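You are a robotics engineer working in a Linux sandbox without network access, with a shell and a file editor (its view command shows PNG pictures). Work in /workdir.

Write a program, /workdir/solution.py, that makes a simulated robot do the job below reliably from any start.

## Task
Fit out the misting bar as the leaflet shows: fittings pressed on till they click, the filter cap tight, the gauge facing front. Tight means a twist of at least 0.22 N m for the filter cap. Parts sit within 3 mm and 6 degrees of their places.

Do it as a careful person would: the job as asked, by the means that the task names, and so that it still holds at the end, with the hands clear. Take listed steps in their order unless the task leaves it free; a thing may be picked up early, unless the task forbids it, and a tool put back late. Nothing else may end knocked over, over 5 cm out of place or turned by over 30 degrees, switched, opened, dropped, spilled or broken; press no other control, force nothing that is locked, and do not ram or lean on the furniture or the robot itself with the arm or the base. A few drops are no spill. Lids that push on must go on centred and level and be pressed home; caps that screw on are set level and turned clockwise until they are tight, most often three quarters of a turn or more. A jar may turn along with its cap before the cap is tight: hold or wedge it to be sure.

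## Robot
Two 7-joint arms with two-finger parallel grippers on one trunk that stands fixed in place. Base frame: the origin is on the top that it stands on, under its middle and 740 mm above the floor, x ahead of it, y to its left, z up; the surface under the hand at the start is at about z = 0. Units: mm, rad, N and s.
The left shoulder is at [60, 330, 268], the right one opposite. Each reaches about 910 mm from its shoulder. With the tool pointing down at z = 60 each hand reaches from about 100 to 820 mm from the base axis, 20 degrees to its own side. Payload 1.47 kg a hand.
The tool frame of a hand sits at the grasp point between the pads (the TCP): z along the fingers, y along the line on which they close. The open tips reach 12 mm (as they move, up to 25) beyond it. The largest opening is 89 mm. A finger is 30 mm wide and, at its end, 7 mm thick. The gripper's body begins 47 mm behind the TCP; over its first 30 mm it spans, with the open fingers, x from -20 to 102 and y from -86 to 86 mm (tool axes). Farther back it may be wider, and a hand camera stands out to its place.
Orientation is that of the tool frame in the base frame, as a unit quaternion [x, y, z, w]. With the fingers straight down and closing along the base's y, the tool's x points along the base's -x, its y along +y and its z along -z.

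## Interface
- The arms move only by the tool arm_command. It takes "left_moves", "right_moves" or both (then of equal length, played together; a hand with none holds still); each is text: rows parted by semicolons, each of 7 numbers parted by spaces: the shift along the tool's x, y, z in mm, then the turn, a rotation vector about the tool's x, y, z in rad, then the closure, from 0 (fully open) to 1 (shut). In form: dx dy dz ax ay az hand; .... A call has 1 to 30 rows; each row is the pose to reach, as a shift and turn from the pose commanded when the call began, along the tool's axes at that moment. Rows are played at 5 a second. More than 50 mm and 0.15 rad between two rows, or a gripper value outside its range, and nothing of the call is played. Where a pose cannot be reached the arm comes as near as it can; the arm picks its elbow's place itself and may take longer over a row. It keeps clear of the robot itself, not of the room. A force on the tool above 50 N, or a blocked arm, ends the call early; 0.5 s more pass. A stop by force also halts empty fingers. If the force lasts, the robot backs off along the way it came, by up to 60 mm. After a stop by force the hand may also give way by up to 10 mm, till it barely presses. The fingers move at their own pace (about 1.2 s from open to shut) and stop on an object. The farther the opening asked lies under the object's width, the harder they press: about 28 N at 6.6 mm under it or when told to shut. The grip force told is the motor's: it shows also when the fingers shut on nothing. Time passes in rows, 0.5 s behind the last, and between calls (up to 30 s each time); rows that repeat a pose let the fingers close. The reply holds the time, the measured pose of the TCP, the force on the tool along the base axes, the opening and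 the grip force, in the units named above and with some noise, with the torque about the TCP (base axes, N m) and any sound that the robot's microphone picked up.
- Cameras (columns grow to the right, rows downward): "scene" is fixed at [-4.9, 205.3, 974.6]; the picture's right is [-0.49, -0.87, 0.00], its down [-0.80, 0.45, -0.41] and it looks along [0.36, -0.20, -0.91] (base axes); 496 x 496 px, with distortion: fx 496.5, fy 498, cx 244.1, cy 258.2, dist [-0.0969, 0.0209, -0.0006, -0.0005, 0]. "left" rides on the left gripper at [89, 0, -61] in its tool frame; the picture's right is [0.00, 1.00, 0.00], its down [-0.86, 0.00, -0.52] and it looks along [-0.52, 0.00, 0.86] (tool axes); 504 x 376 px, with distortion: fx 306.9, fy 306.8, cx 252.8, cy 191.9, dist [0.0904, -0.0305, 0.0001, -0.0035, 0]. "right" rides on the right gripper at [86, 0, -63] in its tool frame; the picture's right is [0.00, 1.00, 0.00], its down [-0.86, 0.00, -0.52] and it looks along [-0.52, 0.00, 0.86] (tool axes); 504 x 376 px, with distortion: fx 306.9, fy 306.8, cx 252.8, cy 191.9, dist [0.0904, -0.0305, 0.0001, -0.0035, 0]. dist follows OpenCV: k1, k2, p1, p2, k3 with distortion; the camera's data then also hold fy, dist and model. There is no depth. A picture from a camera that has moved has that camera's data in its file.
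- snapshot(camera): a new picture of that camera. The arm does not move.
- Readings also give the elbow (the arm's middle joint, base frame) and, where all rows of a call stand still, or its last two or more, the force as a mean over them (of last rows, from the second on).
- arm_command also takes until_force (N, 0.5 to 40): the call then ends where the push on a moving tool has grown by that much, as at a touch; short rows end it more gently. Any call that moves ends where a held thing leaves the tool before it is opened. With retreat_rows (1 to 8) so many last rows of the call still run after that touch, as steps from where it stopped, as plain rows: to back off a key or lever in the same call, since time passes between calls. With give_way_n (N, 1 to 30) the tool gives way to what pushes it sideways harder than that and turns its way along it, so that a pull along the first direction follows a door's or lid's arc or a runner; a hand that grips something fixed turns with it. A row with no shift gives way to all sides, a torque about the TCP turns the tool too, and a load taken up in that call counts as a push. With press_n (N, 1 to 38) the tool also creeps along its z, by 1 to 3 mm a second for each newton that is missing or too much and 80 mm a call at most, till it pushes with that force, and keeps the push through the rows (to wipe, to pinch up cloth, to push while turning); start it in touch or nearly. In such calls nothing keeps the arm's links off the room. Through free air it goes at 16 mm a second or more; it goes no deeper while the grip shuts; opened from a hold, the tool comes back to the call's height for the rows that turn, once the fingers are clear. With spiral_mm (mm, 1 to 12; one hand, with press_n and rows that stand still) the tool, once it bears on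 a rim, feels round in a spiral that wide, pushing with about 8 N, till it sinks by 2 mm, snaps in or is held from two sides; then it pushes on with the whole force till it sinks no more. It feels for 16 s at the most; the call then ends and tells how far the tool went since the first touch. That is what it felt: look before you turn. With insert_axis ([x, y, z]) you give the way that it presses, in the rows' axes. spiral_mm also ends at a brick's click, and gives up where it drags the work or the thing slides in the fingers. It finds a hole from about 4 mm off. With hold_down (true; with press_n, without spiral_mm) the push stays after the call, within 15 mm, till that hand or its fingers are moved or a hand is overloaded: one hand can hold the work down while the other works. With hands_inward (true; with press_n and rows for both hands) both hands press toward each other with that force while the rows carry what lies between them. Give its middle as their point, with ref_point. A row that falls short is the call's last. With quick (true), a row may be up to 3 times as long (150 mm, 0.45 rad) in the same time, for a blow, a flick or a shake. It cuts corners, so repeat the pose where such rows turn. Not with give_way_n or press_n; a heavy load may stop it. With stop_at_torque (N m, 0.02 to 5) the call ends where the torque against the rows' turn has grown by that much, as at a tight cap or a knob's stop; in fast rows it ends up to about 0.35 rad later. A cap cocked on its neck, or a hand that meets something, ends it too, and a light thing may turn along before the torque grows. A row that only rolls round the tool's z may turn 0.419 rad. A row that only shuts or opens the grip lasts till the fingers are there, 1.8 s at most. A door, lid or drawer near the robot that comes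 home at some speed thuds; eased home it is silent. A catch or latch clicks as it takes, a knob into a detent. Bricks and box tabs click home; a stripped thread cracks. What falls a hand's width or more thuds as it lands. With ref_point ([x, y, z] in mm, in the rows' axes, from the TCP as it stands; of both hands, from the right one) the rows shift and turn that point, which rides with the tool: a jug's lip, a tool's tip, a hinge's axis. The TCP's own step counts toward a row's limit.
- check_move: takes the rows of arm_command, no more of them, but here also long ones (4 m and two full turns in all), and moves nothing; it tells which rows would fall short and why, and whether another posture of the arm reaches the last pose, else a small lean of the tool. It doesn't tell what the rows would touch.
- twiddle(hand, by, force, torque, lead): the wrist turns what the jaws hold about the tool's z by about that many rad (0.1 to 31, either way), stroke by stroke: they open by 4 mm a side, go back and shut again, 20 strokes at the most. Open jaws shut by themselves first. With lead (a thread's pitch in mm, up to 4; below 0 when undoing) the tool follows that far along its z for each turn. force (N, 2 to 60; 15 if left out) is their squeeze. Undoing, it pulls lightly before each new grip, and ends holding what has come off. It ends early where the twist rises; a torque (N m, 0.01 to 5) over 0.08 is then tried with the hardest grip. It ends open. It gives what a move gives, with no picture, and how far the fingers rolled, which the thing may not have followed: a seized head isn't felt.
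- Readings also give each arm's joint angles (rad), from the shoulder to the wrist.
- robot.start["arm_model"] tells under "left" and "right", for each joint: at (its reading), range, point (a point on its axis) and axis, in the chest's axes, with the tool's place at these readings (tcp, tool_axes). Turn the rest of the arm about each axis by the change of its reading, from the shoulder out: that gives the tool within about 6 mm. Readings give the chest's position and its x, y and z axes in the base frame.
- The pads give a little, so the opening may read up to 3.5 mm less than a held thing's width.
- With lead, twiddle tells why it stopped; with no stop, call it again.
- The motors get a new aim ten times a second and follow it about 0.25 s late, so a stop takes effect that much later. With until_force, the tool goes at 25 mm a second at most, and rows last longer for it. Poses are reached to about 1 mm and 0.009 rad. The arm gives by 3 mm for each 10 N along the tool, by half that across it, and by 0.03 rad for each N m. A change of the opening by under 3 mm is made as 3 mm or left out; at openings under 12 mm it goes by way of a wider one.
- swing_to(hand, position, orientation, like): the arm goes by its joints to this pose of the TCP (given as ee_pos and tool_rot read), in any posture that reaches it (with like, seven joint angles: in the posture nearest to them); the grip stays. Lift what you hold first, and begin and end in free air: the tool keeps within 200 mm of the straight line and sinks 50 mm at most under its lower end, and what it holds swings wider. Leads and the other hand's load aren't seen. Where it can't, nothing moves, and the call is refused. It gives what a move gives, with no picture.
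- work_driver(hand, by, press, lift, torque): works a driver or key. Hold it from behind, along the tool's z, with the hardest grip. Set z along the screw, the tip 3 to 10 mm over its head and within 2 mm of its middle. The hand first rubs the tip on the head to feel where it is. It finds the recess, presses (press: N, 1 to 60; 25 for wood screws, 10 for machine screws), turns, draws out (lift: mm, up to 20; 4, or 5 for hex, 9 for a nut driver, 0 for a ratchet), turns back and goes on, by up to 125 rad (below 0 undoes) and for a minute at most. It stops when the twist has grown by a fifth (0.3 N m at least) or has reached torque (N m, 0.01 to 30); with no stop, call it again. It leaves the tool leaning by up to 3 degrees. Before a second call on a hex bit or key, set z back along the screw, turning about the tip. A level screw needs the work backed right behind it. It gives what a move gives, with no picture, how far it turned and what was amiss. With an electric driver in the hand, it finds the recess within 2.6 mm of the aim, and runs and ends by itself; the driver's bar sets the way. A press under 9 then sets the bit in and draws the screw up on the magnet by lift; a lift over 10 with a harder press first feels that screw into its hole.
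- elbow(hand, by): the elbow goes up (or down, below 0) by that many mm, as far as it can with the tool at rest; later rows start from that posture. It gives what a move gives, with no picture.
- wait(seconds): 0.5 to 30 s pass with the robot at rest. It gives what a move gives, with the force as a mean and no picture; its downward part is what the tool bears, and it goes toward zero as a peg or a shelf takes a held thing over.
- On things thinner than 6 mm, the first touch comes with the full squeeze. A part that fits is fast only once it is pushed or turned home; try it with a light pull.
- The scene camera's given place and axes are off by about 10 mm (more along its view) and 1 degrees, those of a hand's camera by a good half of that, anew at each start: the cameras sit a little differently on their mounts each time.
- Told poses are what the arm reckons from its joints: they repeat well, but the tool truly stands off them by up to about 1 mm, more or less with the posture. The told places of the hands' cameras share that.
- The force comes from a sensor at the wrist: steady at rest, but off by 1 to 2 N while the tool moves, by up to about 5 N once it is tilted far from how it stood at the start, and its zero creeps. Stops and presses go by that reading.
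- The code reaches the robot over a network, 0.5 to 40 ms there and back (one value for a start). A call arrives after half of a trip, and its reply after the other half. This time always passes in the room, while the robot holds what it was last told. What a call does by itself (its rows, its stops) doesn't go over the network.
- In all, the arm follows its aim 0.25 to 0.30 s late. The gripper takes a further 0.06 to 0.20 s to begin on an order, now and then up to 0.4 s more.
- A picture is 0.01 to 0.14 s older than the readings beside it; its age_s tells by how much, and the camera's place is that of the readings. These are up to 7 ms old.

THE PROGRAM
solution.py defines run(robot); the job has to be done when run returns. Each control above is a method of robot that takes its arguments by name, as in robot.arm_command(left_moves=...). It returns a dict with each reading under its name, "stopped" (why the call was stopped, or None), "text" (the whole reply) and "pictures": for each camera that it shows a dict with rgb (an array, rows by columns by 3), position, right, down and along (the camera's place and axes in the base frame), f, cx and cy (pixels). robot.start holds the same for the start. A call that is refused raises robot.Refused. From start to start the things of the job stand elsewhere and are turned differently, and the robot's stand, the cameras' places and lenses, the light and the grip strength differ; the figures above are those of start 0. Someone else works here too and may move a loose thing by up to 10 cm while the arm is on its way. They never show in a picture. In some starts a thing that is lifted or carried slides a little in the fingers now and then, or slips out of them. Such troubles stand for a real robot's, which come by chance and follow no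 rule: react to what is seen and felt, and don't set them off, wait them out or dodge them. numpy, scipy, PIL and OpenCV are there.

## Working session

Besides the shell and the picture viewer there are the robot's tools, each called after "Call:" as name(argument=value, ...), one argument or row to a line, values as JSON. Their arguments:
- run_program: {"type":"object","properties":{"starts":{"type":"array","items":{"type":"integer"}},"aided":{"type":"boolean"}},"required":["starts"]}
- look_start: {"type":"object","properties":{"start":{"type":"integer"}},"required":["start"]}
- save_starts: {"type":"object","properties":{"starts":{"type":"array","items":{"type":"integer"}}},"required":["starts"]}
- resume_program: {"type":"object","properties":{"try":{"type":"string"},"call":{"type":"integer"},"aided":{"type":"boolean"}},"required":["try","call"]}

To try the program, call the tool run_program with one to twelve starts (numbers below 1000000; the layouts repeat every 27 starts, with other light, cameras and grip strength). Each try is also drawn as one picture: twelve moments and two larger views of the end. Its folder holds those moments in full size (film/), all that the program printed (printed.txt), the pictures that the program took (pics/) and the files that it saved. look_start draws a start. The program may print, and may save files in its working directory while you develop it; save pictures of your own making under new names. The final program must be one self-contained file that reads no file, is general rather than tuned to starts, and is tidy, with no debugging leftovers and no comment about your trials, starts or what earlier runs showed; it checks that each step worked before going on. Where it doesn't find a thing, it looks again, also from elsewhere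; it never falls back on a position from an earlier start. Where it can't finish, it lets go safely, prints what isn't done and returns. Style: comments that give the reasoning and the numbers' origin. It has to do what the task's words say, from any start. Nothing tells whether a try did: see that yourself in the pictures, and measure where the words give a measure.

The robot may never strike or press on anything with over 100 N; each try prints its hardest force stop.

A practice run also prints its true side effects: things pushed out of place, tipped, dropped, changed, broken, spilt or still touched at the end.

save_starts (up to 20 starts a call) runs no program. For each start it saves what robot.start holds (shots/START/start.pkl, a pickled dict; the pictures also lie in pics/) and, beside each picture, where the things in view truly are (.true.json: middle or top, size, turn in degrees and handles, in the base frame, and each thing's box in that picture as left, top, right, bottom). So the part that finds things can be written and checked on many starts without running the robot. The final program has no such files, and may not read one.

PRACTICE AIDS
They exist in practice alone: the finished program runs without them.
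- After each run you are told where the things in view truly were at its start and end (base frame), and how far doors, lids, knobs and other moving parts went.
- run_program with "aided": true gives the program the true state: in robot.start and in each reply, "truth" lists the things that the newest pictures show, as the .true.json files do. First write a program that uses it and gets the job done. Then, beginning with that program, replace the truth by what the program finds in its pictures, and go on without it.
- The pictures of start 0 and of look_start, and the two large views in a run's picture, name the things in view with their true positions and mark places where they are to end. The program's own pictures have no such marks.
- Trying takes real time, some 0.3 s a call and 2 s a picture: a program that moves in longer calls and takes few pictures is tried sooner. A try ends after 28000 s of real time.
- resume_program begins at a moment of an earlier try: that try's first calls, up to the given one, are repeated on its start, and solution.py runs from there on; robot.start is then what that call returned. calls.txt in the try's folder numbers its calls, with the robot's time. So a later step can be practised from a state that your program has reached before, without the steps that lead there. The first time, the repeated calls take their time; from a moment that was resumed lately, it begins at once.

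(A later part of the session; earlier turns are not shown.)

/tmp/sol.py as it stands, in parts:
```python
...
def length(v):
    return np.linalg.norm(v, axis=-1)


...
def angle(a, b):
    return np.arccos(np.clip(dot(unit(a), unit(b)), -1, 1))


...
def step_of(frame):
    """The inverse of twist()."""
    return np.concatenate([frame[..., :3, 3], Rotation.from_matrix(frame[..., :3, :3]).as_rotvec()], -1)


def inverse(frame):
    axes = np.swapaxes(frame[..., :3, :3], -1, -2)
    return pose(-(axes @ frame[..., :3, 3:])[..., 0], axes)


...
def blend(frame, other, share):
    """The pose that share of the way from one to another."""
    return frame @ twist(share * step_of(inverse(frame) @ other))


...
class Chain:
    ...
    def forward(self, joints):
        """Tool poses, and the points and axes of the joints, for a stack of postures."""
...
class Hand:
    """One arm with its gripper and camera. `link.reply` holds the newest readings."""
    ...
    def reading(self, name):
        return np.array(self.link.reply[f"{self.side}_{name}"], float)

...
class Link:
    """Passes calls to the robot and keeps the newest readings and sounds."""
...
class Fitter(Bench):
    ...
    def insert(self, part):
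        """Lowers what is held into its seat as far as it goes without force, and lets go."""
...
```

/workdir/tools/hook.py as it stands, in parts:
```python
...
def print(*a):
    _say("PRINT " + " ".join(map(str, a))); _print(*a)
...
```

```bash
cd /workdir; cat > tools/cross2.py <<'EOF'
import sys,pickle,re,glob,collections; sys.path.insert(0,'/tmp')
from sol import *
np.set_printoptions(linewidth=200,suppress=True,precision=2,floatmode='fixed')
class R: pass
seen=set(); rows=[]
for run in sys.argv[1:]:
  for d in sorted(glob.glob(f'/workdir/runs/{run}*')):
    s,log=pickle.load(open(d+'/log.pkl','rb'))
    r=R(); r.start=s; link=Link(r); H={k:Hand(k,link) for k in ('left','right')}
    for i,(n,k,rep) in enumerate(log):
        if n=='swing_to':
            h=H[k['hand']]; goal=np.array(k['like']); q=h.joints; load=h.reading('gripper_force')>10 and h.gap>3
            got=None if isinstance(rep,str) else np.array(rep[h.side+'_joint angles'])
            js=np.linspace(q,goal if got is None else got,25); T,P,Ls=h.chain.forward(js)
            J=np.concatenate([np.cross(Ls,T[:,None,:3,3]-P)/300,Ls],2); sv=np.linalg.svd(J,compute_uv=False)[:,-1]
            g=T[:,2,:3]; sl=np.array([blend(T[0],T[-1],u) for u in np.linspace(0,1,25)])
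            tilt=(angle(g,g[0])+angle(g,g[-1])-angle(g[0],g[-1])).max(); tmax=np.minimum(angle(g,g[0]),angle(g,g[-1])).max()
            p=T[:,:3,3]; line=p[-1]-p[0]; sh=np.clip((p-p[0])@line/max(line@line,1e-6),0,1); off=length(p-p[0]-np.outer(sh,line)).max(); sink=p[[0,-1],2].min()-p[:,2].min()
            dt=0 if got is None else rep['t']-link.reply['t']
            rows.append(dict(d=d[-7:],i=i+1,load=load,ref=got is None,q=q,goal=goal,got=got,sv=sv.min(),tilt=tilt,tmax=tmax,g01=angle(g[0],g[-1]),off=off,sink=sink,rot=length(step_of(inverse(T[0])@T[-1])[3:]),dq=np.abs(js[-1]-q).max(),dt=dt,zup=T[:,2,2].max(),msg=rep if got is None else ''))
        if not isinstance(rep,str) and 'left_ee_pos' in rep: link.reply=rep
pickle.dump(rows,open('/tmp/rows.pkl','wb'))
F='sv tilt tmax g01 off sink rot dq zup'.split(); print(F)
for load in (0,1):
    A=np.array([[r[f] for f in F] for r in rows if r['load']==load and not r['ref']]); print('load',load,len(A)); print(np.percentile(A,[0,1,50,99,100],axis=0))
for r in rows:
    key=(r['d'],tuple(r['q'].round(1)))
    if r['ref'] and key not in seen: seen.add(key); print(r['d'],r['i'],'L' if r['load'] else ' ',np.array([r[f] for f in F]),r['q'][4:].round(1),r['goal'][4:].round(1))
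EOF
python3 tools/cross2.py 025 031 032
```

```text
['sv', 'tilt', 'tmax', 'g01', 'off', 'sink', 'rot', 'dq', 'zup']
load 0 6006
[[  0.00   0.00   0.00   0.00   0.00   0.00   0.00   0.01  -1.00]
 [  0.09   0.00   0.00   0.00   0.00   0.00   0.02   0.02  -1.00]
 [  0.44   0.00   0.19   0.37  44.80   0.00   1.24   1.13  -0.81]
 [  0.51   0.70   0.86   1.37 157.04  11.61   3.12   3.85  -0.45]
 [  0.56   4.30   2.38   1.93 408.49 251.25   3.14   5.08   0.64]]
load 1 538
[[  0.05   0.00   0.00   0.00   0.00   0.00   0.00   0.00  -1.00]
 [  0.08   0.00   0.00   0.00   0.00   0.00   0.00   0.00  -1.00]
 [  0.36   0.05   0.40   0.69  22.70   0.00   1.39   1.35  -0.71]
 [  0.50   1.42   1.14   1.74 137.02  30.77   3.05   4.51  -0.00]
 [  0.52   1.80   1.18   2.19 155.92  34.70   3.12   5.04   0.03]]
_start0 187   [  0.35   0.00   0.14   0.29 159.73   0.00   2.13   1.84  -0.64] [ 0.00  2.00 -0.70] [ 0.00  2.00 -1.00]
_start0 190   [ 0.35  0.00  0.13  0.27 46.80  0.00  1.10  0.96 -0.64] [ 0.00  1.90 -0.80] [ 0.00  2.00 -1.00]
_start0 196   [ 0.35  0.00  0.12  0.25 46.24  0.00  1.10  0.95 -0.64] [ 0.00  1.90 -0.80] [ 0.00  2.00 -1.00]
_start0 662 L [ 0.22  0.92  1.21  1.57 99.90  0.00  2.73  3.78 -0.42] [ 2.50  0.40 -2.70] [0.50 1.30 1.10]
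start12 615   [ 0.34  0.04  0.12  0.23  9.46  2.22  1.43  0.86 -0.80] [ 0.30  1.90 -0.20] [-0.20  1.70 -1.00]
start12 617   [ 0.37  0.00  0.10  0.20  3.78  0.00  0.74  0.43 -0.91] [ 0.00  1.80 -0.60] [-0.20  1.70 -1.00]
start12 619   [ 0.37  0.04  0.24  0.44 21.24  0.00  1.47  0.86 -0.91] [ 0.00  1.70 -0.10] [-0.20  1.70 -1.00]
start12 624   [ 0.37  0.01  0.18  0.36  8.87  0.00  0.94  0.60 -0.91] [-0.00  1.70 -0.80] [-0.20  1.70 -1.40]
start12 628   [ 0.33  0.14  0.67  1.22  9.51  0.00  1.93  1.69 -0.68] [-0.20  1.20  0.00] [-0.50  1.50 -1.70]
start12 630   [  0.04   2.93   1.49   1.13 399.12   0.00   1.92   4.02   0.41] [-2.80 -1.70  2.40] [-0.30  2.20 -1.60]
start12 634   [ 0.36  0.25  0.87  1.54 72.91  0.00  2.34  1.53 -0.44] [-0.80  0.90  0.90] [-0.20  1.70 -0.70]
start12 636   [ 0.37  0.10  0.26  0.44 23.70  0.00  2.17  1.53 -0.91] [-0.00  1.70  0.90] [-0.20  1.70 -0.70]
start12 638   [ 0.37  0.26  0.31  0.44 67.81  0.00  2.03  3.05 -0.91] [0.00 1.70 2.40] [-0.20  1.70 -0.70]
start12 642   [ 0.29  0.07  0.25  0.46 26.53  0.00  2.31  1.68 -0.91] [-0.00  1.80  0.70] [-0.20  1.90 -1.00]
start12 644   [ 0.29  0.11  0.26  0.44 31.70  0.00  2.32  1.68 -0.91] [0.00 1.70 0.70] [-0.20  1.90 -1.00]
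start12 646   [ 0.29  0.28  0.32  0.43 81.72  0.00  1.69  3.36 -0.91] [0.00 1.70 2.40] [-0.20  1.90 -1.00]
start12 650   [ 0.37  0.05  0.24  0.43 20.80  0.00  1.98  1.33 -0.91] [-0.00  1.70  1.00] [-0.20  1.70 -0.30]
start12 652   [ 0.37  0.08  0.25  0.43 23.58  0.00  1.99  1.34 -0.91] [-0.00  1.70  1.00] [-0.20  1.70 -0.30]
start12 654   [ 0.37  0.23  0.31  0.43 67.38  0.00  2.38  2.70 -0.91] [-0.00  1.70  2.40] [-0.20  1.70 -0.30]
start12 696   [ 0.34  0.02  0.11  0.22  9.49  2.74  1.73  1.22 -0.80] [0.30 1.90 0.20] [-0.20  1.70 -1.00]
start12 698   [ 0.37  0.01  0.10  0.20  3.78  0.00  0.90  0.60 -0.91] [ 0.00  1.80 -0.40] [-0.20  1.70 -1.00]
start12 700   [ 0.37  0.07  0.25  0.43 20.77  0.00  1.81  1.23 -0.91] [-0.00  1.70  0.20] [-0.20  1.70 -1.00]
start12 703   [ 0.45  0.00  0.00  0.00 11.66  0.00  1.76  1.21 -1.00] [0.00 1.70 0.20] [ 0.00  1.70 -1.00]
start12 706   [ 0.37  0.02  0.19  0.36  8.92  0.00  1.10  0.77 -0.91] [-0.00  1.70 -0.60] [-0.20  1.70 -1.40]
start12 708   [ 0.37  0.10  0.25  0.44 21.16  0.00  2.14  1.56 -0.91] [0.00 1.70 0.20] [-0.20  1.70 -1.40]
start12 711   [ 0.37  0.00  0.27  0.57  8.73  0.00  0.66  0.47 -0.91] [-0.00  1.50 -1.40] [-0.20  1.70 -1.40]
start12 714   [ 0.37  0.01  0.28  0.57 14.62  0.00  0.78  0.59 -0.91] [-0.10  1.50 -1.30] [-0.20  1.70 -1.40]
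start12 717   [ 0.37  0.00  0.18  0.36  7.44  0.00  0.36  0.48 -0.91] [-0.10  1.70 -1.00] [-0.20  1.70 -0.70]
start12 719   [ 0.37  0.02  0.22  0.44 22.82  0.00  0.44  0.67 -0.91] [ 0.00  1.70 -1.30] [-0.20  1.70 -0.70]
start12 722   [ 0.37  0.00  0.10  0.21 10.83  0.00  0.57  0.35 -0.91] [-0.30  1.90 -0.40] [-0.20  1.70 -0.70]
start12 725   [ 0.37  0.01  0.27  0.53  5.00  0.00  0.84  0.44 -0.91] [ 0.10  1.60 -0.30] [-0.20  1.70 -0.70]
start12 731   [ 0.34  0.01  0.30  0.59  8.44  0.00  0.59  0.32 -0.91] [ 0.10  1.60 -0.60] [-0.20  1.70 -0.30]
start12 734   [ 0.37  0.00  0.25  0.50 11.77  0.00  0.50  0.52 -0.91] [-0.10  1.70 -0.40] [-0.20  1.70 -0.30]
start12 756   [  0.42   0.00   0.11   0.23 121.91   0.00   2.32   1.82  -0.76] [-0.00  2.10 -0.40] [-0.10  1.90 -0.90]
start12 760   [  0.41   0.01   0.11   0.22 135.47   0.00   2.39   1.79  -0.98] [-0.00  1.70 -0.30] [-0.10  1.70 -0.90]
start12 763   [ 0.43  0.00  0.07  0.15 48.65  0.00  1.15  1.01 -0.88] [-0.10  1.60 -0.60] [-0.10  1.50 -0.80]
start12 856   [ 0.26  0.28  0.34  0.44 33.75  0.00  2.74  1.88 -0.91] [0.00 1.70 1.00] [-0.30  2.00 -0.90]
start12 859   [ 0.26  0.01  0.43  0.85 17.63  0.00  0.86  0.86 -0.90] [-0.10  1.40 -1.00] [-0.30  2.00 -0.90]
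start12 862   [ 0.26  0.05  0.52  0.98 25.16  0.00  1.10  0.68 -0.84] [-0.30  1.40 -0.60] [-0.30  2.00 -0.90]
start12 865   [ 0.26  0.00  0.44  0.91 22.93  0.00  0.91  0.74 -0.84] [-0.20  1.50 -1.10] [-0.30  2.00 -0.90]
start12 868   [ 0.26  0.05  0.72  1.43 70.86  0.00  1.50  0.96 -0.54] [-0.20  1.40 -0.70] [-0.30  2.00 -0.90]
start12 871   [ 0.27  0.03  0.30  0.58 13.13  0.00  0.87  0.65 -0.91] [-0.10  1.70 -1.00] [-0.30  2.00 -1.20]
start12 873   [ 0.27  0.06  0.25  0.44 24.93  0.00  1.04  0.83 -0.91] [-0.00  1.70 -1.00] [-0.30  2.00 -1.20]
start12 875   [ 0.27  0.09  0.26  0.44 73.45  0.00  1.85  0.87 -0.91] [-0.00  1.70 -0.70] [-0.30  2.00 -1.20]
start12 878   [ 0.27  0.00  0.35  0.70 20.76  0.00  0.79  0.57 -0.91] [-0.30  1.60 -1.30] [-0.30  2.00 -1.20]
start12 882   [ 0.27  0.39  0.36  0.44 69.41  0.00  2.24  2.78 -0.91] [0.00 1.70 1.90] [-0.30  2.00 -0.90]
start12 884   [ 0.30  0.45  0.23  0.28 86.41  0.00  2.70  2.47 -0.85] [0.00 1.50 1.40] [ 0.10  1.90 -1.00]
start12 887   [ 0.27  0.02  0.18  0.35 27.00  0.00  0.37  0.79 -0.91] [-0.10  2.10 -1.20] [-0.30  2.00 -0.90]
start12 890   [ 0.22  0.00  0.44  0.89 38.87  0.00  1.00  0.43 -0.86] [-0.20  1.50 -1.00] [-0.30  2.00 -0.90]
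start12 893   [ 0.20  0.00  0.64  1.32 54.92  0.00  1.32  0.79 -0.63] [ 0.30  1.70 -1.00] [-0.30  2.00 -0.90]
start12 904   [  0.39   0.00   0.08   0.16 128.54   0.00   1.95   1.89  -0.76] [-0.00  2.10 -0.30] [-0.10  2.00 -0.30]
start12 908   [  0.39   0.00   0.16   0.32 140.45   0.00   1.92   1.80  -0.95] [-0.00  1.70 -0.20] [-0.10  1.80 -0.30]
start12 926   [  0.35   0.00   0.16   0.32 141.23   0.00   2.01   1.72  -0.95] [-0.00  1.70 -0.10] [-0.00  1.90 -0.30]
start12 932   [  0.35   0.02   0.16   0.32 142.06   0.00   2.38   1.75  -0.95] [-0.00  1.70 -0.10] [-0.00  1.90 -0.60]
start12 949   [  0.40   0.00   0.05   0.10 128.32   0.00   2.04   1.87  -0.76] [-0.00  2.10 -0.10] [-0.10  2.00 -0.20]
start12 953   [  0.39   0.00   0.16   0.32 140.39   0.00   2.03   1.83  -0.95] [-0.00  1.70 -0.00] [-0.10  1.80 -0.20]
start12 971   [  0.35   0.01   0.16   0.32 139.99   0.00   2.10   1.74  -0.95] [-0.00  1.70  0.10] [-0.00  1.90 -0.20]
start12 1076   [  0.05   1.63   0.88   0.49 203.66   0.00   0.52   2.40   0.23] [-2.70 -1.20  1.70] [-0.60  1.20 -0.50]
start12 1203   [ 0.45  0.00  0.00  0.00 83.04  0.00  2.29  1.49 -1.00] [ 0.00  1.70 -0.50] [ 0.00  1.70 -1.30]
start12 1209   [ 0.45  0.00  0.42  0.87  5.96  0.00  0.88  0.64 -0.64] [-0.60  1.70 -1.30] [ 0.00  1.70 -1.30]
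start12 1783   [ 0.40  0.00  0.08  0.15 40.53  0.00  1.00  0.94 -0.88] [-0.00  1.80 -0.60] [-0.00  1.80 -0.70]
start12 1787   [ 0.39  0.00  0.08  0.16 42.89  0.00  1.00  0.96 -0.88] [-0.00  1.80 -0.60] [-0.00  1.80 -0.70]
start12 1790   [  0.45   0.00   0.00   0.00 126.30   0.00   1.99   1.76  -1.00] [-0.00  1.70 -0.40] [ 0.00  1.70 -0.60]
start12 1792   [ 0.39  0.00  0.08  0.16 42.70  0.00  0.92  0.95 -0.88] [-0.00  1.80 -0.40] [-0.00  1.80 -0.40]
start12 1794   [ 0.40  0.00  0.12  0.24 42.28  0.00  0.94  0.94 -0.92] [-0.00  1.70 -0.40] [-0.00  1.80 -0.40]
start12 1798   [ 0.39  0.00  0.08  0.16 43.48  0.00  0.94  0.99 -0.88] [-0.00  1.80 -0.40] [-0.00  1.80 -0.40]
start12 2004 L [  0.20   0.97   1.20   1.52 108.17   0.00   1.86   3.15  -0.41] [-0.30  1.70  2.30] [-2.00  0.40 -0.90]
start12 2006 L [ 0.21  0.50  0.93  1.44 53.65  0.00  3.09  1.57 -0.41] [-0.60  1.40  0.70] [-2.00  0.40 -0.90]
start12 2008 L [  0.21   1.07   1.04   1.05 154.08   0.00   2.87   2.00  -0.41] [-0.00  1.70  0.70] [-2.00  0.40 -0.90]
start12 2010 L [  0.21   1.59   1.13   1.05 155.69   0.00   1.54   3.13  -0.41] [0.00 1.70 2.30] [-2.00  0.40 -0.90]
start13 249   [  0.45   0.01   0.31   0.64 113.45   0.00   0.83   1.60  -0.76] [-0.00  2.10 -2.40] [ 0.20  2.00 -1.10]
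start13 524   [  0.49   0.00   0.37   0.77 118.30   0.00   2.42   2.22  -0.44] [-0.30  1.80 -1.80] [-0.80  1.80 -1.90]
start13 850   [ 0.48  0.12  0.41  0.73 78.83  0.00  1.09  2.07 -0.86] [ 0.10  1.80 -1.40] [-0.20  1.50 -0.40]
start13 1194   [  0.43   0.00   0.17   0.34 130.65   0.00   1.33   1.55  -0.76] [-0.00  2.10 -1.40] [ 0.10  1.90 -0.70]
start13 1198   [  0.41   0.00   0.15   0.31 146.89   0.00   1.21   1.49  -0.95] [-0.00  1.70 -1.30] [ 0.10  1.70 -0.70]
start13 1200   [  0.38   0.00   0.08   0.16 106.68   0.00   0.76   1.55  -0.94] [ 0.10  1.60 -1.30] [ 0.30  1.50 -0.60]
start13 1202   [ 0.43  0.00  0.09  0.17 43.82  0.00  0.77  0.73 -0.93] [ 0.10  1.60 -1.10] [ 0.10  1.70 -0.80]
start13 1207   [ 0.41  0.00  0.08  0.16 46.53  0.00  0.78  0.79 -0.95] [ 0.00  1.70 -1.10] [ 0.10  1.70 -0.80]
start13 1209   [  0.43   0.00   0.26   0.53 127.15   0.00   1.63   1.51  -0.84] [ 0.30  1.30 -0.90] [ 0.20  1.60 -0.70]
start13 1211   [ 0.39  0.00  0.18  0.36 47.76  0.00  1.02  0.62 -0.93] [ 0.20  1.50 -0.80] [ 0.10  1.60 -0.70]
start13 1217   [ 0.32  0.00  0.11  0.23 54.51  0.00  0.99  0.78 -0.77] [-0.00  1.80 -0.70] [-0.10  1.90 -0.60]
start13 1220   [  0.28   0.00   0.07   0.14 103.97   0.00   1.51   1.60  -0.90] [-0.20  1.90 -1.00] [-0.10  1.90 -0.70]
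start13 1222   [ 0.28  0.00  0.16  0.33 56.87  0.00  0.84  0.66 -0.96] [-0.20  1.90 -0.80] [-0.20  1.90 -0.50]
start13 1227   [ 0.36  0.00  0.11  0.23 48.37  0.00  0.86  0.73 -0.88] [-0.00  1.80 -0.70] [-0.10  1.80 -0.50]
start13 1425   [ 0.11  0.00  0.07  0.13 90.81  0.00  0.63  0.98 -0.92] [0.20 1.60 1.20] [0.40 1.50 1.50]
start13 1428   [ 0.11  0.00  0.11  0.22 99.68  0.00  0.66  0.99 -0.92] [0.20 1.60 1.20] [0.40 1.50 1.50]
start13 1434   [ 0.11  0.00  0.08  0.16 88.85  0.00  0.66  1.02 -0.92] [0.30 1.50 1.20] [0.40 1.50 1.50]
start13 1436   [ 0.11  0.00  0.19  0.39 70.07  0.00  0.39  1.42 -0.92] [0.00 1.70 1.50] [0.40 1.50 1.50]
start13 1441   [ 0.11  0.00  0.20  0.39 70.10  0.00  0.40  1.43 -0.92] [0.00 1.70 1.50] [0.40 1.50 1.50]
start13 1444   [ 0.20  0.00  0.14  0.28 45.69  0.00  0.30  1.09 -0.92] [0.10 1.60 1.40] [0.40 1.20 1.40]
start13 1446   [ 0.20  0.00  0.19  0.39 77.14  0.00  0.40  1.45 -0.92] [0.00 1.70 1.40] [0.40 1.20 1.40]
start13 1451   [  0.20   0.02   0.24   0.48 100.36   0.00   0.83   1.16  -0.92] [-0.10  1.90  1.60] [0.40 1.20 1.40]
start13 1516   [ 0.11  0.00  0.10  0.21 91.66  0.00  0.25  1.00 -0.92] [0.20 1.60 0.70] [0.40 1.50 1.50]
start13 1519   [  0.11   0.02   0.16   0.30 100.44   0.00   0.34   1.01  -0.92] [0.20 1.60 0.70] [0.40 1.50 1.50]
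start13 1525   [ 0.11  0.01  0.15  0.30 89.00  0.00  0.35  1.01 -0.92] [0.30 1.50 0.70] [0.40 1.50 1.50]
start13 1535   [ 0.20  0.00  0.14  0.28 45.47  0.00  0.30  1.08 -0.92] [0.10 1.60 1.50] [0.40 1.20 1.40]
start13 1537   [ 0.20  0.00  0.19  0.39 77.70  0.00  0.41  1.46 -0.92] [0.00 1.70 1.40] [0.40 1.20 1.40]
start13 1539   [ 0.20  0.00  0.19  0.39 77.42  0.00  0.40  1.45 -0.92] [0.00 1.70 1.50] [0.40 1.20 1.40]
start13 1542   [ 0.20  0.01  0.29  0.58  5.83  0.00  0.73  0.65 -0.92] [-0.20  1.60  1.10] [0.40 1.20 1.40]
_start3 413   [ 0.39  0.00  0.10  0.19 49.87  0.00  0.41  0.91 -0.81] [ 0.20  1.60 -0.90] [ 0.20  1.70 -0.20]
_start3 560   [  0.51   0.01   0.32   0.64 102.76   0.00   1.82   1.53  -0.64] [0.30 1.90 0.10] [ 0.60  1.60 -0.50]
_start3 562   [  0.48   0.01   0.34   0.68 123.53   0.00   1.92   1.53  -0.64] [0.20 1.80 0.10] [ 0.60  1.60 -0.50]
_start3 566   [  0.49   0.01   0.26   0.53 111.93   0.00   1.94   1.54  -0.64] [0.30 1.70 0.10] [ 0.60  1.60 -0.50]
_start3 604   [  0.50   0.00   0.20   0.42 103.08   0.00   1.55   1.48  -0.64] [ 0.30  1.90 -0.20] [ 0.60  1.60 -0.50]
_start3 606   [  0.48   0.00   0.28   0.57 123.69   0.00   1.64   1.48  -0.64] [ 0.20  1.80 -0.20] [ 0.60  1.60 -0.50]
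_start3 610   [  0.49   0.00   0.22   0.45 113.04   0.00   1.68   1.51  -0.64] [ 0.30  1.70 -0.20] [ 0.60  1.60 -0.50]
_start3 648   [  0.50   0.00   0.16   0.32 102.97   0.00   1.42   1.48  -0.64] [ 0.30  1.90 -0.40] [ 0.60  1.60 -0.50]
_start3 650   [  0.48   0.00   0.26   0.54 123.43   0.00   1.51   1.48  -0.64] [ 0.20  1.80 -0.40] [ 0.60  1.60 -0.50]
_start3 654   [  0.49   0.00   0.21   0.43 113.26   0.00   1.56   1.54  -0.64] [ 0.30  1.70 -0.40] [ 0.60  1.60 -0.50]
_start3 692   [  0.50   0.00   0.13   0.27 103.06   0.00   1.35   1.45  -0.64] [ 0.30  1.90 -0.50] [ 0.60  1.60 -0.50]
_start3 694   [  0.48   0.00   0.25   0.52 123.21   0.00   1.44   1.45  -0.64] [ 0.10  1.80 -0.40] [ 0.60  1.60 -0.50]
_start3 800   [ 0.45  0.00  0.21  0.43 19.34  0.00  0.53  0.38 -0.91] [-0.30  1.50 -0.40] [ 0.00  1.70 -0.40]
_start3 927   [ 0.27  0.17  0.29  0.43 27.51  0.00  0.77  0.99 -0.91] [ 0.00  1.70 -0.70] [-0.20  1.80 -0.60]
_start3 929   [ 0.38  0.00  0.41  0.83 24.06  0.00  0.94  0.73 -0.88] [ 0.40  1.50 -1.00] [-0.40  1.30 -0.60]
_start3 932   [ 0.26  0.01  0.49  0.99 55.97  0.00  1.15  0.65 -0.85] [-0.20  1.40 -0.70] [-0.20  1.80 -0.60]
_start3 935   [ 0.27  0.12  0.29  0.47 67.42  0.00  0.93  0.99 -0.91] [-0.00  2.00 -0.90] [-0.20  1.80 -0.60]
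_start3 940   [ 0.27  0.00  0.21  0.43 16.40  0.00  0.51  0.76 -0.80] [-0.50  1.60 -0.80] [-0.70  1.90 -0.70]
_start3 943   [ 0.27  0.02  0.23  0.46 22.62  0.00  0.50  0.76 -0.91] [-0.00  1.80 -0.60] [-0.20  1.80 -0.30]
_start3 1179 L [ 0.42  0.66  1.11  1.59 29.88 20.35  2.22  4.13 -0.50] [-0.60  1.20 -1.40] [-0.20  2.00  2.70]
_start3 1185   [  0.40   0.00   0.03   0.06 143.00   0.00   1.62   1.77  -0.76] [-0.00  2.10 -0.50] [ 0.10  2.00 -0.30]
_start3 1189   [  0.39   0.00   0.16   0.32 155.74   0.00   1.65   1.75  -0.95] [-0.00  1.70 -0.50] [ 0.10  1.80 -0.30]
_start3 1195   [ 0.34  0.00  0.10  0.21 47.83  0.00  0.93  0.80 -0.92] [ 0.00  1.80 -0.40] [ 0.10  1.90 -0.30]
_start3 1198   [  0.45   0.00   0.00   0.00 119.31   0.00   1.68   1.71  -1.00] [-0.00  1.70 -0.40] [ 0.00  1.70 -0.30]
_start3 1200   [ 0.34  0.00  0.11  0.22 47.93  0.00  1.02  0.86 -0.92] [ 0.00  1.80 -0.50] [ 0.00  1.90 -0.50]
_start3 1205   [ 0.34  0.00  0.11  0.22 47.81  0.00  1.03  0.89 -0.92] [ 0.00  1.80 -0.50] [ 0.10  1.90 -0.50]
_start3 1211   [ 0.39  0.00  0.16  0.32 92.66  0.00  1.37  1.34 -0.95] [-0.00  1.70 -0.50] [ 0.10  1.80 -0.40]
_start3 1235   [  0.45   0.00   0.18   0.35 105.60   0.00   1.70   1.63  -0.94] [-0.00  1.90 -0.40] [ 0.00  1.70 -0.40]
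_start3 1238   [  0.45   0.00   0.00   0.00 107.23   0.00   1.68   1.74  -1.00] [ 0.00  1.70 -0.40] [ 0.00  1.70 -0.40]
_start3 1240   [ 0.40  0.00  0.18  0.37 54.80  0.00  1.50  1.38 -0.92] [ 0.10  1.90 -0.10] [-0.00  1.50 -0.30]
_start3 1243   [  0.35   0.00   0.14   0.27 148.13   0.00   1.45   1.58  -0.82] [ 0.30  1.50 -0.10] [0.50 1.50 0.10]
_start3 1246   [ 0.35  0.00  0.10  0.20 82.59  0.00  1.08  1.36 -0.94] [-0.20  1.70 -0.50] [-0.00  1.80 -0.20]
_start3 1289   [ 0.38  0.00  0.11  0.22 50.83  0.00  1.34  1.57 -0.88] [ 0.10  1.50 -0.40] [ 0.00  1.70 -0.50]
_start3 1291   [ 0.53  0.00  0.10  0.20 60.07  0.00  1.59  1.60 -0.83] [ 0.10  1.70 -0.10] [ 0.10  1.90 -0.30]
_start3 1293   [  0.48   0.01   0.16   0.32 101.22   0.00   2.28   1.62  -0.98] [-0.30  1.80  0.40] [ 0.00  1.80 -0.20]
_start3 1295   [ 0.31  0.00  0.16  0.33 51.12  0.00  1.19  0.95 -0.81] [ 0.10  2.00 -0.20] [ 0.20  2.10 -0.50]
_start3 1297   [ 0.33  0.00  0.19  0.38 52.85  0.00  1.25  0.94 -0.86] [ 0.00  1.80 -0.20] [ 0.20  2.00 -0.50]
_start3 1299   [ 0.35  0.00  0.22  0.44 54.00  0.00  1.31  0.93 -0.91] [-0.00  1.70 -0.20] [ 0.20  1.90 -0.50]
_start3 1303   [ 0.29  0.00  0.13  0.26 52.78  0.00  1.21  0.94 -0.79] [ 0.20  1.90 -0.20] [ 0.30  2.00 -0.50]
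_start3 1337   [  0.45   0.00   0.18   0.36 105.66   0.00   1.83   1.65  -0.94] [-0.00  1.90 -0.30] [ 0.00  1.70 -0.40]
_start3 1340   [  0.45   0.00   0.00   0.00 107.33   0.00   1.81   1.69  -1.00] [-0.00  1.70 -0.30] [ 0.00  1.70 -0.40]
_start3 1343   [ 0.45  0.00  0.21  0.42 64.16  0.00  0.97  1.19 -0.85] [-0.40  1.70 -0.70] [-0.20  1.70 -0.50]
_start3 1346   [  0.41   0.00   0.24   0.50 102.25   0.00   1.43   1.52  -0.80] [ 0.10  1.70 -0.70] [ 0.40  1.80 -0.70]
_start3 1351   [ 0.35  0.00  0.22  0.44 73.95  0.00  1.25  1.08 -0.91] [-0.00  1.70 -0.70] [ 0.20  1.90 -0.70]
_start3 1357   [ 0.35  0.00  0.22  0.44 74.58  0.00  1.10  1.16 -0.91] [ 0.00  1.70 -0.70] [ 0.20  1.90 -0.60]
_start3 1365   [  0.42   0.00   0.27   0.54 158.85   0.00   2.05   2.07  -0.62] [ 0.30  2.00 -0.80] [ 0.20  1.80 -0.60]
_start3 1370   [ 0.39  0.01  0.16  0.33 79.28  0.00  0.79  1.21 -0.95] [-0.00  1.70 -0.80] [ 0.10  1.80 -0.20]
_start3 1422   [  0.44   0.00   0.05   0.10 124.27   0.00   1.81   1.53  -0.76] [-0.00  2.10  0.30] [0.10 1.90 0.30]
_start3 1433   [  0.37   0.01   0.28   0.57 138.81   0.00   1.93   1.39  -0.80] [-0.60  1.80  0.30] [-0.20  1.90 -0.10]
_start3 1437   [  0.34   0.00   0.25   0.51 103.29   0.00   1.55   1.40  -0.86] [-0.30  1.60  0.10] [-0.10  1.60  0.10]
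_start3 1439   [ 0.43  0.00  0.14  0.28 83.46  0.00  1.94  1.02 -0.63] [-0.40  2.20  0.10] [-0.40  1.80 -0.30]
_start3 1456   [  0.44   0.00   0.03   0.07 124.97   0.00   1.75   1.52  -0.76] [-0.00  2.10  0.10] [0.10 1.90 0.20]
_start3 1461   [  0.44   0.00   0.34   0.69 125.89   8.14   1.86   1.54  -0.47] [-0.30  2.20  0.40] [-0.10  1.80  0.30]
_start3 1463   [ 0.43  0.00  0.04  0.08 48.01  0.00  0.97  0.78 -0.97] [-0.20  1.30  0.30] [-0.10  1.30  0.20]
_start3 1465   [ 0.44  0.00  0.34  0.68 87.37  0.00  1.96  1.40 -0.60] [0.20 2.00 0.60] [0.20 1.80 0.30]
_start3 1471   [  0.43   0.02   0.16   0.31 157.55   0.00   2.30   1.60  -0.95] [-0.00  1.70  0.60] [0.10 1.70 0.20]
_start3 1477   [  0.43   0.01   0.16   0.32 158.32   0.00   1.98   1.60  -0.95] [-0.00  1.70  0.70] [0.10 1.70 0.60]
_start3 1494   [  0.47   0.01   0.36   0.71 113.82   0.00   2.24   1.65  -0.72] [0.00 2.10 0.70] [ 0.20  2.00 -0.10]
_start3 1505   [  0.41   0.00   0.17   0.34 113.06   0.00   1.97   1.30  -0.83] [0.30 2.10 0.50] [0.20 2.00 0.40]
_start3 1507   [  0.35   0.00   0.17   0.35 132.00   0.00   1.61   1.22  -0.97] [-0.20  2.10  0.30] [0.20 1.80 0.30]
_start3 1510   [ 0.49  0.00  0.13  0.25 64.48  0.00  1.62  1.43 -0.83] [-0.10  2.20  0.70] [0.10 2.10 0.50]
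_start3 1512   [  0.42   0.03   0.12   0.22 148.46   0.00   2.16   1.28  -0.89] [-0.10  1.90  0.40] [-0.00  1.90  0.10]
_start3 1514   [  0.39   0.00   0.14   0.28 118.85   0.00   2.06   1.50  -0.90] [0.30 1.70 0.30] [ 0.10  1.50 -0.00]
_start3 1516   [  0.36   0.00   0.09   0.18 105.46   0.00   1.78   1.51  -0.99] [-0.10  1.90  0.50] [0.10 2.00 0.40]
_start3 1518   [  0.37   0.00   0.31   0.63 122.68   0.00   1.85   1.55  -0.93] [0.10 1.60 0.10] [-0.30  1.60  0.20]
_start3 1520   [  0.39   0.01   0.23   0.45 154.60   0.00   1.97   1.24  -0.89] [-0.20  1.70  0.30] [0.10 1.80 0.10]
_start3 1524   [ 0.52  0.01  0.09  0.17 46.66  0.12  2.01  1.42 -0.62] [0.10 2.00 0.10] [-0.20  2.00 -0.20]
_start3 1526   [ 0.40  0.01  0.28  0.56 88.66  0.00  1.70  1.08 -0.80] [0.10 1.80 0.40] [ 0.30  1.60 -0.00]
_start3 1543   [  0.44   0.00   0.07   0.15 125.07   0.00   1.87   1.53  -0.76] [-0.00  2.10  0.40] [0.10 1.90 0.30]
_start3 1548   [ 0.51  0.00  0.30  0.60 98.00  0.00  1.82  1.62 -0.42] [-0.30  2.20  0.30] [-0.20  1.90  0.20]
_start3 1560   [ 0.42  0.00  0.26  0.53 75.85  0.00  1.72  1.24 -0.84] [0.10 1.90 0.50] [-0.10  1.80  0.40]
_start3 1566   [ 0.41  0.01  0.20  0.40 89.00  0.00  2.17  1.46 -0.90] [0.10 2.00 0.70] [-0.20  1.90  0.30]
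_start3 1608 L [  0.38   0.04   0.81   1.59 118.31   0.00   2.30   2.52  -0.58] [ 0.80  1.50 -2.20] [-1.60  1.60 -1.60]
_start3 1691 L [  0.34   0.06   0.82   1.62 122.11   0.00   2.30   2.59  -0.58] [-1.80  1.40 -1.40] [ 0.80  1.50 -2.20]
_start3 1911   [  0.47   0.00   0.27   0.56 139.23   0.00   2.03   1.22  -0.50] [-0.00  2.10 -2.40] [ 0.30  2.00 -2.90]
_start3 1913   [ 0.47  0.00  0.31  0.63 54.73  0.00  1.11  0.54 -0.50] [ 0.10  1.90 -2.60] [ 0.30  2.00 -2.90]
_start3 1915   [ 0.45  0.01  0.52  1.05 78.96  0.00  1.39  0.69 -0.50] [-0.00  1.70 -2.60] [ 0.30  2.00 -2.90]
_start3 1918   [ 0.47  0.00  0.27  0.55 42.85  0.00  1.11  0.69 -0.50] [ 0.20  1.80 -2.70] [ 0.30  2.00 -2.90]
_start3 1920   [ 0.45  0.00  0.52  1.05 31.22  0.00  1.09  0.68 -0.50] [-0.00  1.70 -2.90] [ 0.30  2.00 -2.90]
_start3 1923   [ 0.40  0.00  0.39  0.79 39.69  0.00  0.82  0.61 -0.50] [ 0.10  1.60 -2.90] [ 0.30  1.50 -2.90]
_start3 1925   [ 0.40  0.00  0.53  1.05 68.22  0.00  1.08  0.82 -0.50] [-0.00  1.70 -2.90] [ 0.30  1.50 -2.90]
_start3 2024   [ 0.21  0.01  0.11  0.21 85.28  0.00  0.23  0.99 -0.92] [0.20 1.50 0.70] [0.40 1.30 1.60]
_start3 2027   [ 0.21  0.02  0.16  0.31 93.55  0.00  0.32  1.02 -0.92] [0.20 1.50 0.70] [0.40 1.30 1.60]
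_start3 2033   [ 0.21  0.01  0.15  0.30 84.24  0.00  0.33  1.01 -0.92] [0.30 1.40 0.70] [0.40 1.30 1.60]
_start3 2035   [ 0.21  0.00  0.19  0.39 53.31  0.00  0.40  1.23 -0.92] [0.00 1.70 1.60] [0.40 1.30 1.60]
_start3 2040   [ 0.21  0.00  0.19  0.39 53.50  0.00  0.40  1.23 -0.92] [0.00 1.70 1.60] [0.40 1.30 1.60]
_start3 2043   [ 0.26  0.00  0.14  0.28 40.03  0.00  0.32  0.99 -0.92] [0.10 1.50 1.50] [0.50 1.10 1.50]
_start3 2045   [ 0.26  0.00  0.19  0.39 68.49  0.00  0.43  1.33 -0.92] [0.00 1.70 1.50] [0.50 1.10 1.50]
_start3 2047   [ 0.26  0.00  0.20  0.40 67.96  0.00  0.41  1.32 -0.92] [0.00 1.70 1.50] [0.50 1.10 1.50]
_start3 2049   [ 0.26  0.00  0.20  0.40 67.88  0.00  0.45  1.32 -0.92] [0.00 1.70 1.40] [0.50 1.10 1.50]
_start3 2133   [ 0.31  0.00  0.46  0.94 40.64  0.00  0.97  0.56 -0.80] [0.10 1.80 0.40] [-0.10  1.80  0.30]
_start0 618 L [ 0.20  0.95  1.24  1.57 96.82  0.00  2.93  3.99 -0.42] [ 2.50  0.30 -2.70] [0.60 1.10 1.30]
start12 698 L [ 0.20  1.10  1.24  1.52 89.20  0.00  1.76  3.41 -0.44] [-0.40  1.60  2.40] [-1.90  0.40 -1.00]
start12 700 L [ 0.20  0.49  0.94  1.47 49.23  0.00  3.11  1.70 -0.43] [-0.60  1.30  0.70] [-1.90  0.40 -1.00]
start12 704 L [  0.20   1.58   1.10   1.05 150.50   0.00   1.46   3.38  -0.43] [0.00 1.70 2.40] [-1.90  0.40 -1.00]
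start13 451   [ 0.38  0.00  0.07  0.15 43.88  0.00  1.05  0.83 -0.66] [-0.00  2.00 -0.90] [-0.10  2.00 -1.00]
start13 453   [ 0.39  0.00  0.13  0.27 47.04  0.00  1.13  0.88 -0.79] [-0.00  1.90 -0.90] [-0.00  1.90 -1.00]
start13 458   [ 0.37  0.00  0.12  0.25 47.59  0.00  1.09  0.84 -0.78] [-0.00  1.80 -0.90] [-0.00  1.90 -1.00]
start13 470   [ 0.45  0.00  0.22  0.44 78.55  0.00  1.48  1.25 -0.66] [-0.20  2.20 -0.50] [-0.20  1.60 -0.60]
start13 548   [ 0.43  0.00  0.21  0.43 15.55  0.00  0.70  0.67 -0.64] [0.40 1.80 1.70] [0.90 2.00 1.80]
start13 550   [ 0.43  0.00  0.42  0.87 17.36  0.00  1.09  0.84 -0.64] [0.00 1.70 1.70] [0.90 2.00 1.80]
start13 552   [ 0.43  0.01  0.42  0.87 21.72  0.00  1.20  0.96 -0.64] [0.00 1.70 1.70] [0.90 2.00 1.80]
start13 554   [ 0.43  0.00  0.42  0.87 12.94  0.00  1.00  0.85 -0.64] [0.00 1.70 1.80] [0.90 2.00 1.80]
start13 557   [ 0.43  0.00  0.42  0.87 12.78  0.00  0.99  0.85 -0.64] [0.00 1.70 1.80] [0.90 2.00 1.80]
start13 652 L [ 0.12  0.18  0.27  0.39 29.02  0.00  2.66  2.74 -0.92] [0.40 1.50 1.50] [ 0.00  1.10 -1.20]
_start3 273   [ 0.47  0.00  0.28  0.57 38.71  0.00  0.61  0.72 -0.90] [-0.40  1.50 -0.30] [ 0.20  2.10 -0.20]
_start1 525   [ 0.36  0.04  0.33  0.63 40.18  0.00  1.85  0.98 -0.64] [0.30 1.90 0.70] [1.00 2.00 1.60]
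_start1 527   [ 0.36  0.11  0.47  0.87 42.53  0.00  2.03  1.11 -0.64] [0.00 1.70 0.70] [1.00 2.00 1.60]
_start1 529   [ 0.36  0.32  0.58  0.87 49.38  0.00  3.07  1.97 -0.64] [ 0.00  1.70 -0.30] [1.00 2.00 1.60]
_start1 531   [ 0.36  0.00  0.43  0.87 29.84  0.00  1.05  1.02 -0.64] [0.00 1.70 1.60] [1.00 2.00 1.60]
_start1 534   [ 0.36  0.00  0.43  0.87 29.92  0.00  1.04  1.02 -0.64] [0.00 1.70 1.60] [1.00 2.00 1.60]
start16 224 L [ 0.12  0.06  0.56  1.08 56.97  0.00  1.46  1.41  0.02] [-1.40 -0.90  2.60] [ 0.00 -0.40  2.60]
start16 235 L [ 0.12  0.06  0.58  1.14 60.93  0.00  1.51  1.45  0.03] [-1.40 -0.90  2.60] [ 0.00 -0.40  2.60]
start16 444   [ 0.49  0.00  0.25  0.51 93.60  0.00  2.47  2.47 -0.76] [-0.50  1.70 -2.30] [ 0.00  2.10 -2.30]
start16 524   [ 0.27  0.03  0.49  0.97 57.28  0.00  1.00  1.01 -0.64] [-0.50  1.20 -1.10] [-0.40  1.50 -0.50]
start16 546 L [ 0.33  0.64  1.28  1.98  4.83  1.40  2.81  2.54 -0.53] [-0.10  2.20 -2.60] [-0.40  2.00 -0.00]
start16 548 L [ 0.42  0.35  0.93  1.54  5.85  0.00  2.34  2.54 -0.53] [-0.20  1.80 -0.00] [-0.70  1.80  2.50]
start16 550 L [ 0.45  0.43  0.67  1.01  4.11  0.00  2.18  2.55 -0.53] [ 0.00  1.70 -0.00] [-0.70  1.80  2.50]
start16 552 L [ 0.45  0.96  0.81  1.01 13.87  0.00  2.22  5.07 -0.53] [-0.00  1.70 -2.60] [-0.70  1.80  2.50]
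start16 659 L [ 0.08  0.50  0.88  1.46 97.64  0.00  2.81  3.53 -0.08] [-0.00 -0.40 -1.40] [-0.30  1.20  2.10]
start19 699 L [ 0.09  1.03  1.06  1.49 93.80  0.00  2.16  3.91 -0.08] [0.00 1.10 2.30] [ 0.00 -0.40 -1.60]
start19 701 L [ 0.10  0.26  1.31  2.42 64.18  8.90  2.81  1.96 -0.08] [0.70 0.80 0.30] [ 0.00 -0.40 -1.60]
start19 704 L [  0.17   0.39   0.79   1.23 192.31   0.00   1.45   2.10   0.39] [-0.80 -0.60 -0.70] [ 1.30 -0.90 -1.60]
start19 707 L [  0.09   1.03   1.06   1.49 106.08   5.78   2.18   3.90  -0.08] [0.00 1.70 2.30] [ 0.00 -0.40 -1.60]
start19 709 L [ 0.09  0.00  0.75  1.49 55.09  5.60  1.49  2.14 -0.08] [-0.00  1.70 -1.60] [ 0.00 -0.40 -1.60]
start19 740 L [ 0.09  0.51  0.93  1.49 68.72  0.00  2.65  2.30 -0.08] [0.00 1.10 2.10] [ 0.00 -0.40 -0.20]
start19 743 L [  0.18   0.46   0.83   1.23 214.44   0.00   1.46   2.17   0.44] [ 0.80 -0.60 -1.20] [-1.30 -0.90 -0.20]
start19 749 L [  0.18   0.46   0.83   1.23 215.92   0.00   1.46   2.18   0.44] [ 0.80 -0.60 -1.30] [-1.30 -0.90 -0.20]
start19 754 L [ 0.14  0.90  1.10  1.49 76.17  0.00  2.65  3.42 -0.08] [ 0.90 -0.60 -1.30] [-0.00  1.10  2.20]
_start2 94   [ 0.39  0.00  0.69  1.40 42.92  0.00  1.49  1.06 -0.64] [-0.10  1.40  0.90] [0.90 1.90 0.80]
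_start2 97   [ 0.39  0.00  0.45  0.92 35.97  0.00  0.92  0.98 -0.64] [0.20 1.90 1.00] [0.90 1.90 0.80]
_start2 100   [ 0.39  0.00  0.10  0.20 17.14  0.00  0.26  0.56 -0.64] [0.50 1.60 0.80] [0.90 1.90 0.80]
_start2 103   [ 0.39  0.00  0.54  1.09 26.42  0.00  1.09  0.57 -0.64] [0.50 1.30 0.70] [0.90 1.90 0.80]
_start2 106   [ 0.39  0.03  0.31  0.59 44.59  0.00  0.59  0.87 -0.64] [0.40 1.60 0.40] [0.90 1.90 0.80]
_start2 410 L [  0.06   0.03   0.70   1.40 121.27   0.00   1.82   1.54  -0.08] [ 0.00 -0.40 -1.20] [ 0.30  1.10 -1.60]
start20 405 L [ 0.41  0.77  1.16  1.59 20.64  0.00  3.10  3.63 -0.48] [-1.50  1.00  2.20] [-0.60  1.00 -1.40]
start22 235   [  0.48   0.11   0.42   0.78 119.62   0.00   1.81   1.24  -0.76] [-0.00  2.10  1.90] [0.30 1.70 1.80]
start22 237   [ 0.48  0.00  0.29  0.58 61.87  0.00  0.68  0.80 -0.79] [0.10 1.80 1.90] [0.30 1.70 1.80]
start22 239   [ 0.45  0.00  0.32  0.65 89.19  0.00  0.67  1.02 -0.79] [-0.00  1.70  1.90] [0.30 1.70 1.80]
start22 241   [  0.45   0.00   0.33   0.66 135.86   0.00   1.57   1.04  -0.79] [-0.00  1.70  1.90] [0.30 1.70 1.80]
start22 244   [ 0.45  0.00  0.32  0.65 22.83  0.00  1.34  1.47 -0.79] [0.00 1.70 1.80] [0.30 1.70 1.80]
start22 278 L [ 0.49  0.69  1.10  1.59 10.49  5.65  2.86  3.08 -0.50] [-0.20  1.60 -0.70] [-0.80  1.70  2.40]
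start22 362 L [ 0.30  0.80  1.16  1.59 22.82  0.00  2.86  3.57 -0.50] [0.60 1.20 1.50] [ 1.60  0.60 -2.10]
start24 386 L [ 0.12  0.05  0.54  1.05 53.53  0.00  1.43  1.38  0.01] [ 1.40 -0.80 -2.80] [ 0.00 -0.40 -2.80]
start24 392 L [  0.05   0.19   0.70   1.24 107.43   0.00   1.28   1.47  -0.38] [ 0.90 -0.30 -2.20] [-0.30  0.90 -0.70]
_start4 388 L [ 0.12  0.06  0.57  1.13 57.70  0.00  1.49  1.45 -0.00] [-1.50 -0.80  2.10] [ 0.00 -0.40  2.10]
_start4 399 L [ 0.12  0.06  0.60  1.19 61.58  0.00  1.54  1.49  0.01] [-1.50 -0.80  2.20] [ 0.00 -0.40  2.20]
_start4 415 L [  0.05   0.44   0.67   1.01 101.23   0.00   1.42   2.42  -0.35] [-0.90 -0.30  1.10] [ 0.30  0.80 -1.30]
_start4 711   [  0.48   0.00   0.18   0.36 148.44   0.00   2.09   2.04  -0.76] [0.00 1.60 1.10] [0.00 2.10 1.10]
_start5 219 L [ 0.27  0.61  1.06  1.59 60.37  7.06  2.62  4.62 -0.50] [0.50 0.90 2.30] [ 1.00  1.50 -2.30]
```

```bash
cd /workdir; cat > /tmp/t3.py <<'EOF'
import sys,pickle; sys.path.insert(0,'/tmp')
from sol import *
np.set_printoptions(linewidth=200,suppress=True,precision=2,floatmode='fixed')
rows=pickle.load(open('/tmp/rows.pkl','rb'))
s,_=pickle.load(open('/workdir/runs/032_start19/log.pkl','rb'))
class R: pass
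r=R(); r.start=s; ch=Hand('left',Link(r)).chain
def feats(r):
    js=np.linspace(r['q'],r['goal'] if r['ref'] else r['got'],41); T=ch.forward(js)[0]; g=T[:,2,:3]
    sl=np.array([blend(T[0],T[-1],u) for u in np.linspace(0,1,41)]); gs=sl[:,2,:3]
    z=T[:,:3,2]
    return [angle(g,g[0]).max()-r['g01'],angle(g,g[-1]).max()-r['g01'],angle(g,g[0]).max(),angle(g,gs).max(),r['zup'],r['sv'],r['g01'],r['dq'],r['dt']]
L=[r for r in rows if r['load']]; seen=set()
A=np.array([feats(r) for r in L if not r['ref']]); print('ex0 ex1 max0 slerp zup sv g01 dq dt'); print(np.percentile(A,[50,90,97,99,100],axis=0))
print('top ex0 accepted'); print(A[np.argsort(-A[:,0])[:8]])
for r in L:
    key=(r['d'],tuple(r['q'].round(0)))
    if r['ref'] and key not in seen: seen.add(key); print(r['d'][-2:],r['i'],np.array(feats(r))[:8])
EOF
python3 /tmp/t3.py
```

```text
ex0 ex1 max0 slerp zup sv g01 dq dt
[[ 0.00  0.00  0.72  0.09 -0.71  0.36  0.69  1.35  2.60]
 [ 0.04  0.03  1.59  0.53 -0.43  0.47  1.59  3.50  4.90]
 [ 0.55  0.39  1.74  1.31 -0.08  0.49  1.73  4.05  5.60]
 [ 0.71  0.71  1.75  1.46 -0.00  0.50  1.74  4.51  6.10]
 [ 0.90  0.90  2.19  1.70  0.03  0.52  2.19  5.04  6.50]]
top ex0 accepted
[[ 0.90  0.90  0.90  0.90 -0.87  0.46  0.00  4.82  6.30]
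 [ 0.89  0.90  0.90  0.90 -0.87  0.52  0.00  4.77  6.30]
 [ 0.79  0.79  0.80  0.79 -0.86  0.48  0.01  4.31  5.70]
 [ 0.77  0.77  0.77  0.77 -0.87  0.48  0.01  4.21  5.60]
 [ 0.74  0.74  0.75  0.74 -0.87  0.41  0.00  4.17  5.60]
 [ 0.71  0.71  0.71  0.71 -0.87  0.45  0.00  4.00  5.50]
 [ 0.70  0.69  0.70  0.70 -0.87  0.47  0.01  3.95  5.40]
 [ 0.69  0.70  0.70  0.70 -0.86  0.49  0.00  3.92  5.30]]
t0 662 [ 0.12  0.06  1.69  0.51 -0.42  0.22  1.57  3.78]
12 2004 [ 0.03  0.26  1.55  1.39 -0.41  0.20  1.52  3.15]
12 2006 [-0.00  0.03  1.44  0.15 -0.41  0.21  1.44  1.57]
12 2008 [ 0.10  0.28  1.16  1.42 -0.41  0.21  1.05  2.00]
12 2010 [ 0.10  0.71  1.15  1.44 -0.41  0.21  1.05  3.13]
t3 1179 [-0.00  0.02  1.59  1.31 -0.50  0.42  1.59  4.13]
t3 1608 [ 0.00  0.00  1.59  0.62 -0.58  0.38  1.59  2.52]
t3 1691 [ 0.00  0.00  1.62  0.67 -0.58  0.34  1.62  2.59]
t0 618 [ 0.15  0.06  1.71  0.44 -0.42  0.20  1.57  3.99]
12 704 [ 0.08  0.71  1.13  1.43 -0.43  0.20  1.05  3.38]
13 652 [ 0.05  0.00  0.44  0.16 -0.92  0.12  0.39  2.74]
16 224 [0.00 0.00 1.08 0.06 0.02 0.12 1.08 1.41]
16 546 [ 0.01  0.00  1.99  0.33 -0.53  0.33  1.98  2.54]
16 548 [ 0.00  0.00  1.54  0.21 -0.53  0.42  1.54  2.54]
16 552 [-0.00  0.43  1.01  1.21 -0.53  0.45  1.01  5.07]
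16 659 [ 0.21 -0.00  1.67  0.71 -0.08  0.08  1.46  3.53]
19 699 [ 0.00  0.43  1.49  1.49 -0.08  0.09  1.49  3.91]
19 701 [ 0.00  0.00  2.42  0.08 -0.08  0.10  2.42  1.96]
19 704 [0.00 0.00 1.23 0.43 0.39 0.17 1.23 2.10]
19 707 [ 0.00  0.43  1.49  1.49 -0.08  0.09  1.49  3.90]
19 709 [ 0.00  0.00  1.49  0.00 -0.08  0.09  1.49  2.14]
19 743 [0.00 0.00 1.23 0.49 0.44 0.18 1.23 2.17]
t2 410 [-0.00 -0.00  1.40  0.09 -0.08  0.06  1.40  1.54]
20 405 [ 0.12 -0.00  1.71  0.32 -0.48  0.41  1.59  3.63]
22 278 [ 0.00  0.06  1.59  0.30 -0.50  0.49  1.59  3.08]
22 362 [ 0.01  0.09  1.60  0.37 -0.50  0.30  1.59  3.57]
24 386 [-0.00 -0.00  1.05  0.05  0.01  0.12  1.05  1.38]
24 392 [-0.00 -0.00  1.24  0.33 -0.38  0.05  1.24  1.47]
t4 388 [-0.00 -0.00  1.13  0.05 -0.00  0.12  1.13  1.45]
t4 415 [ 0.08 -0.00  1.10  0.42 -0.35  0.05  1.01  2.42]
t5 219 [ 0.00  0.01  1.59  1.44 -0.50  0.27  1.59  4.62]
```

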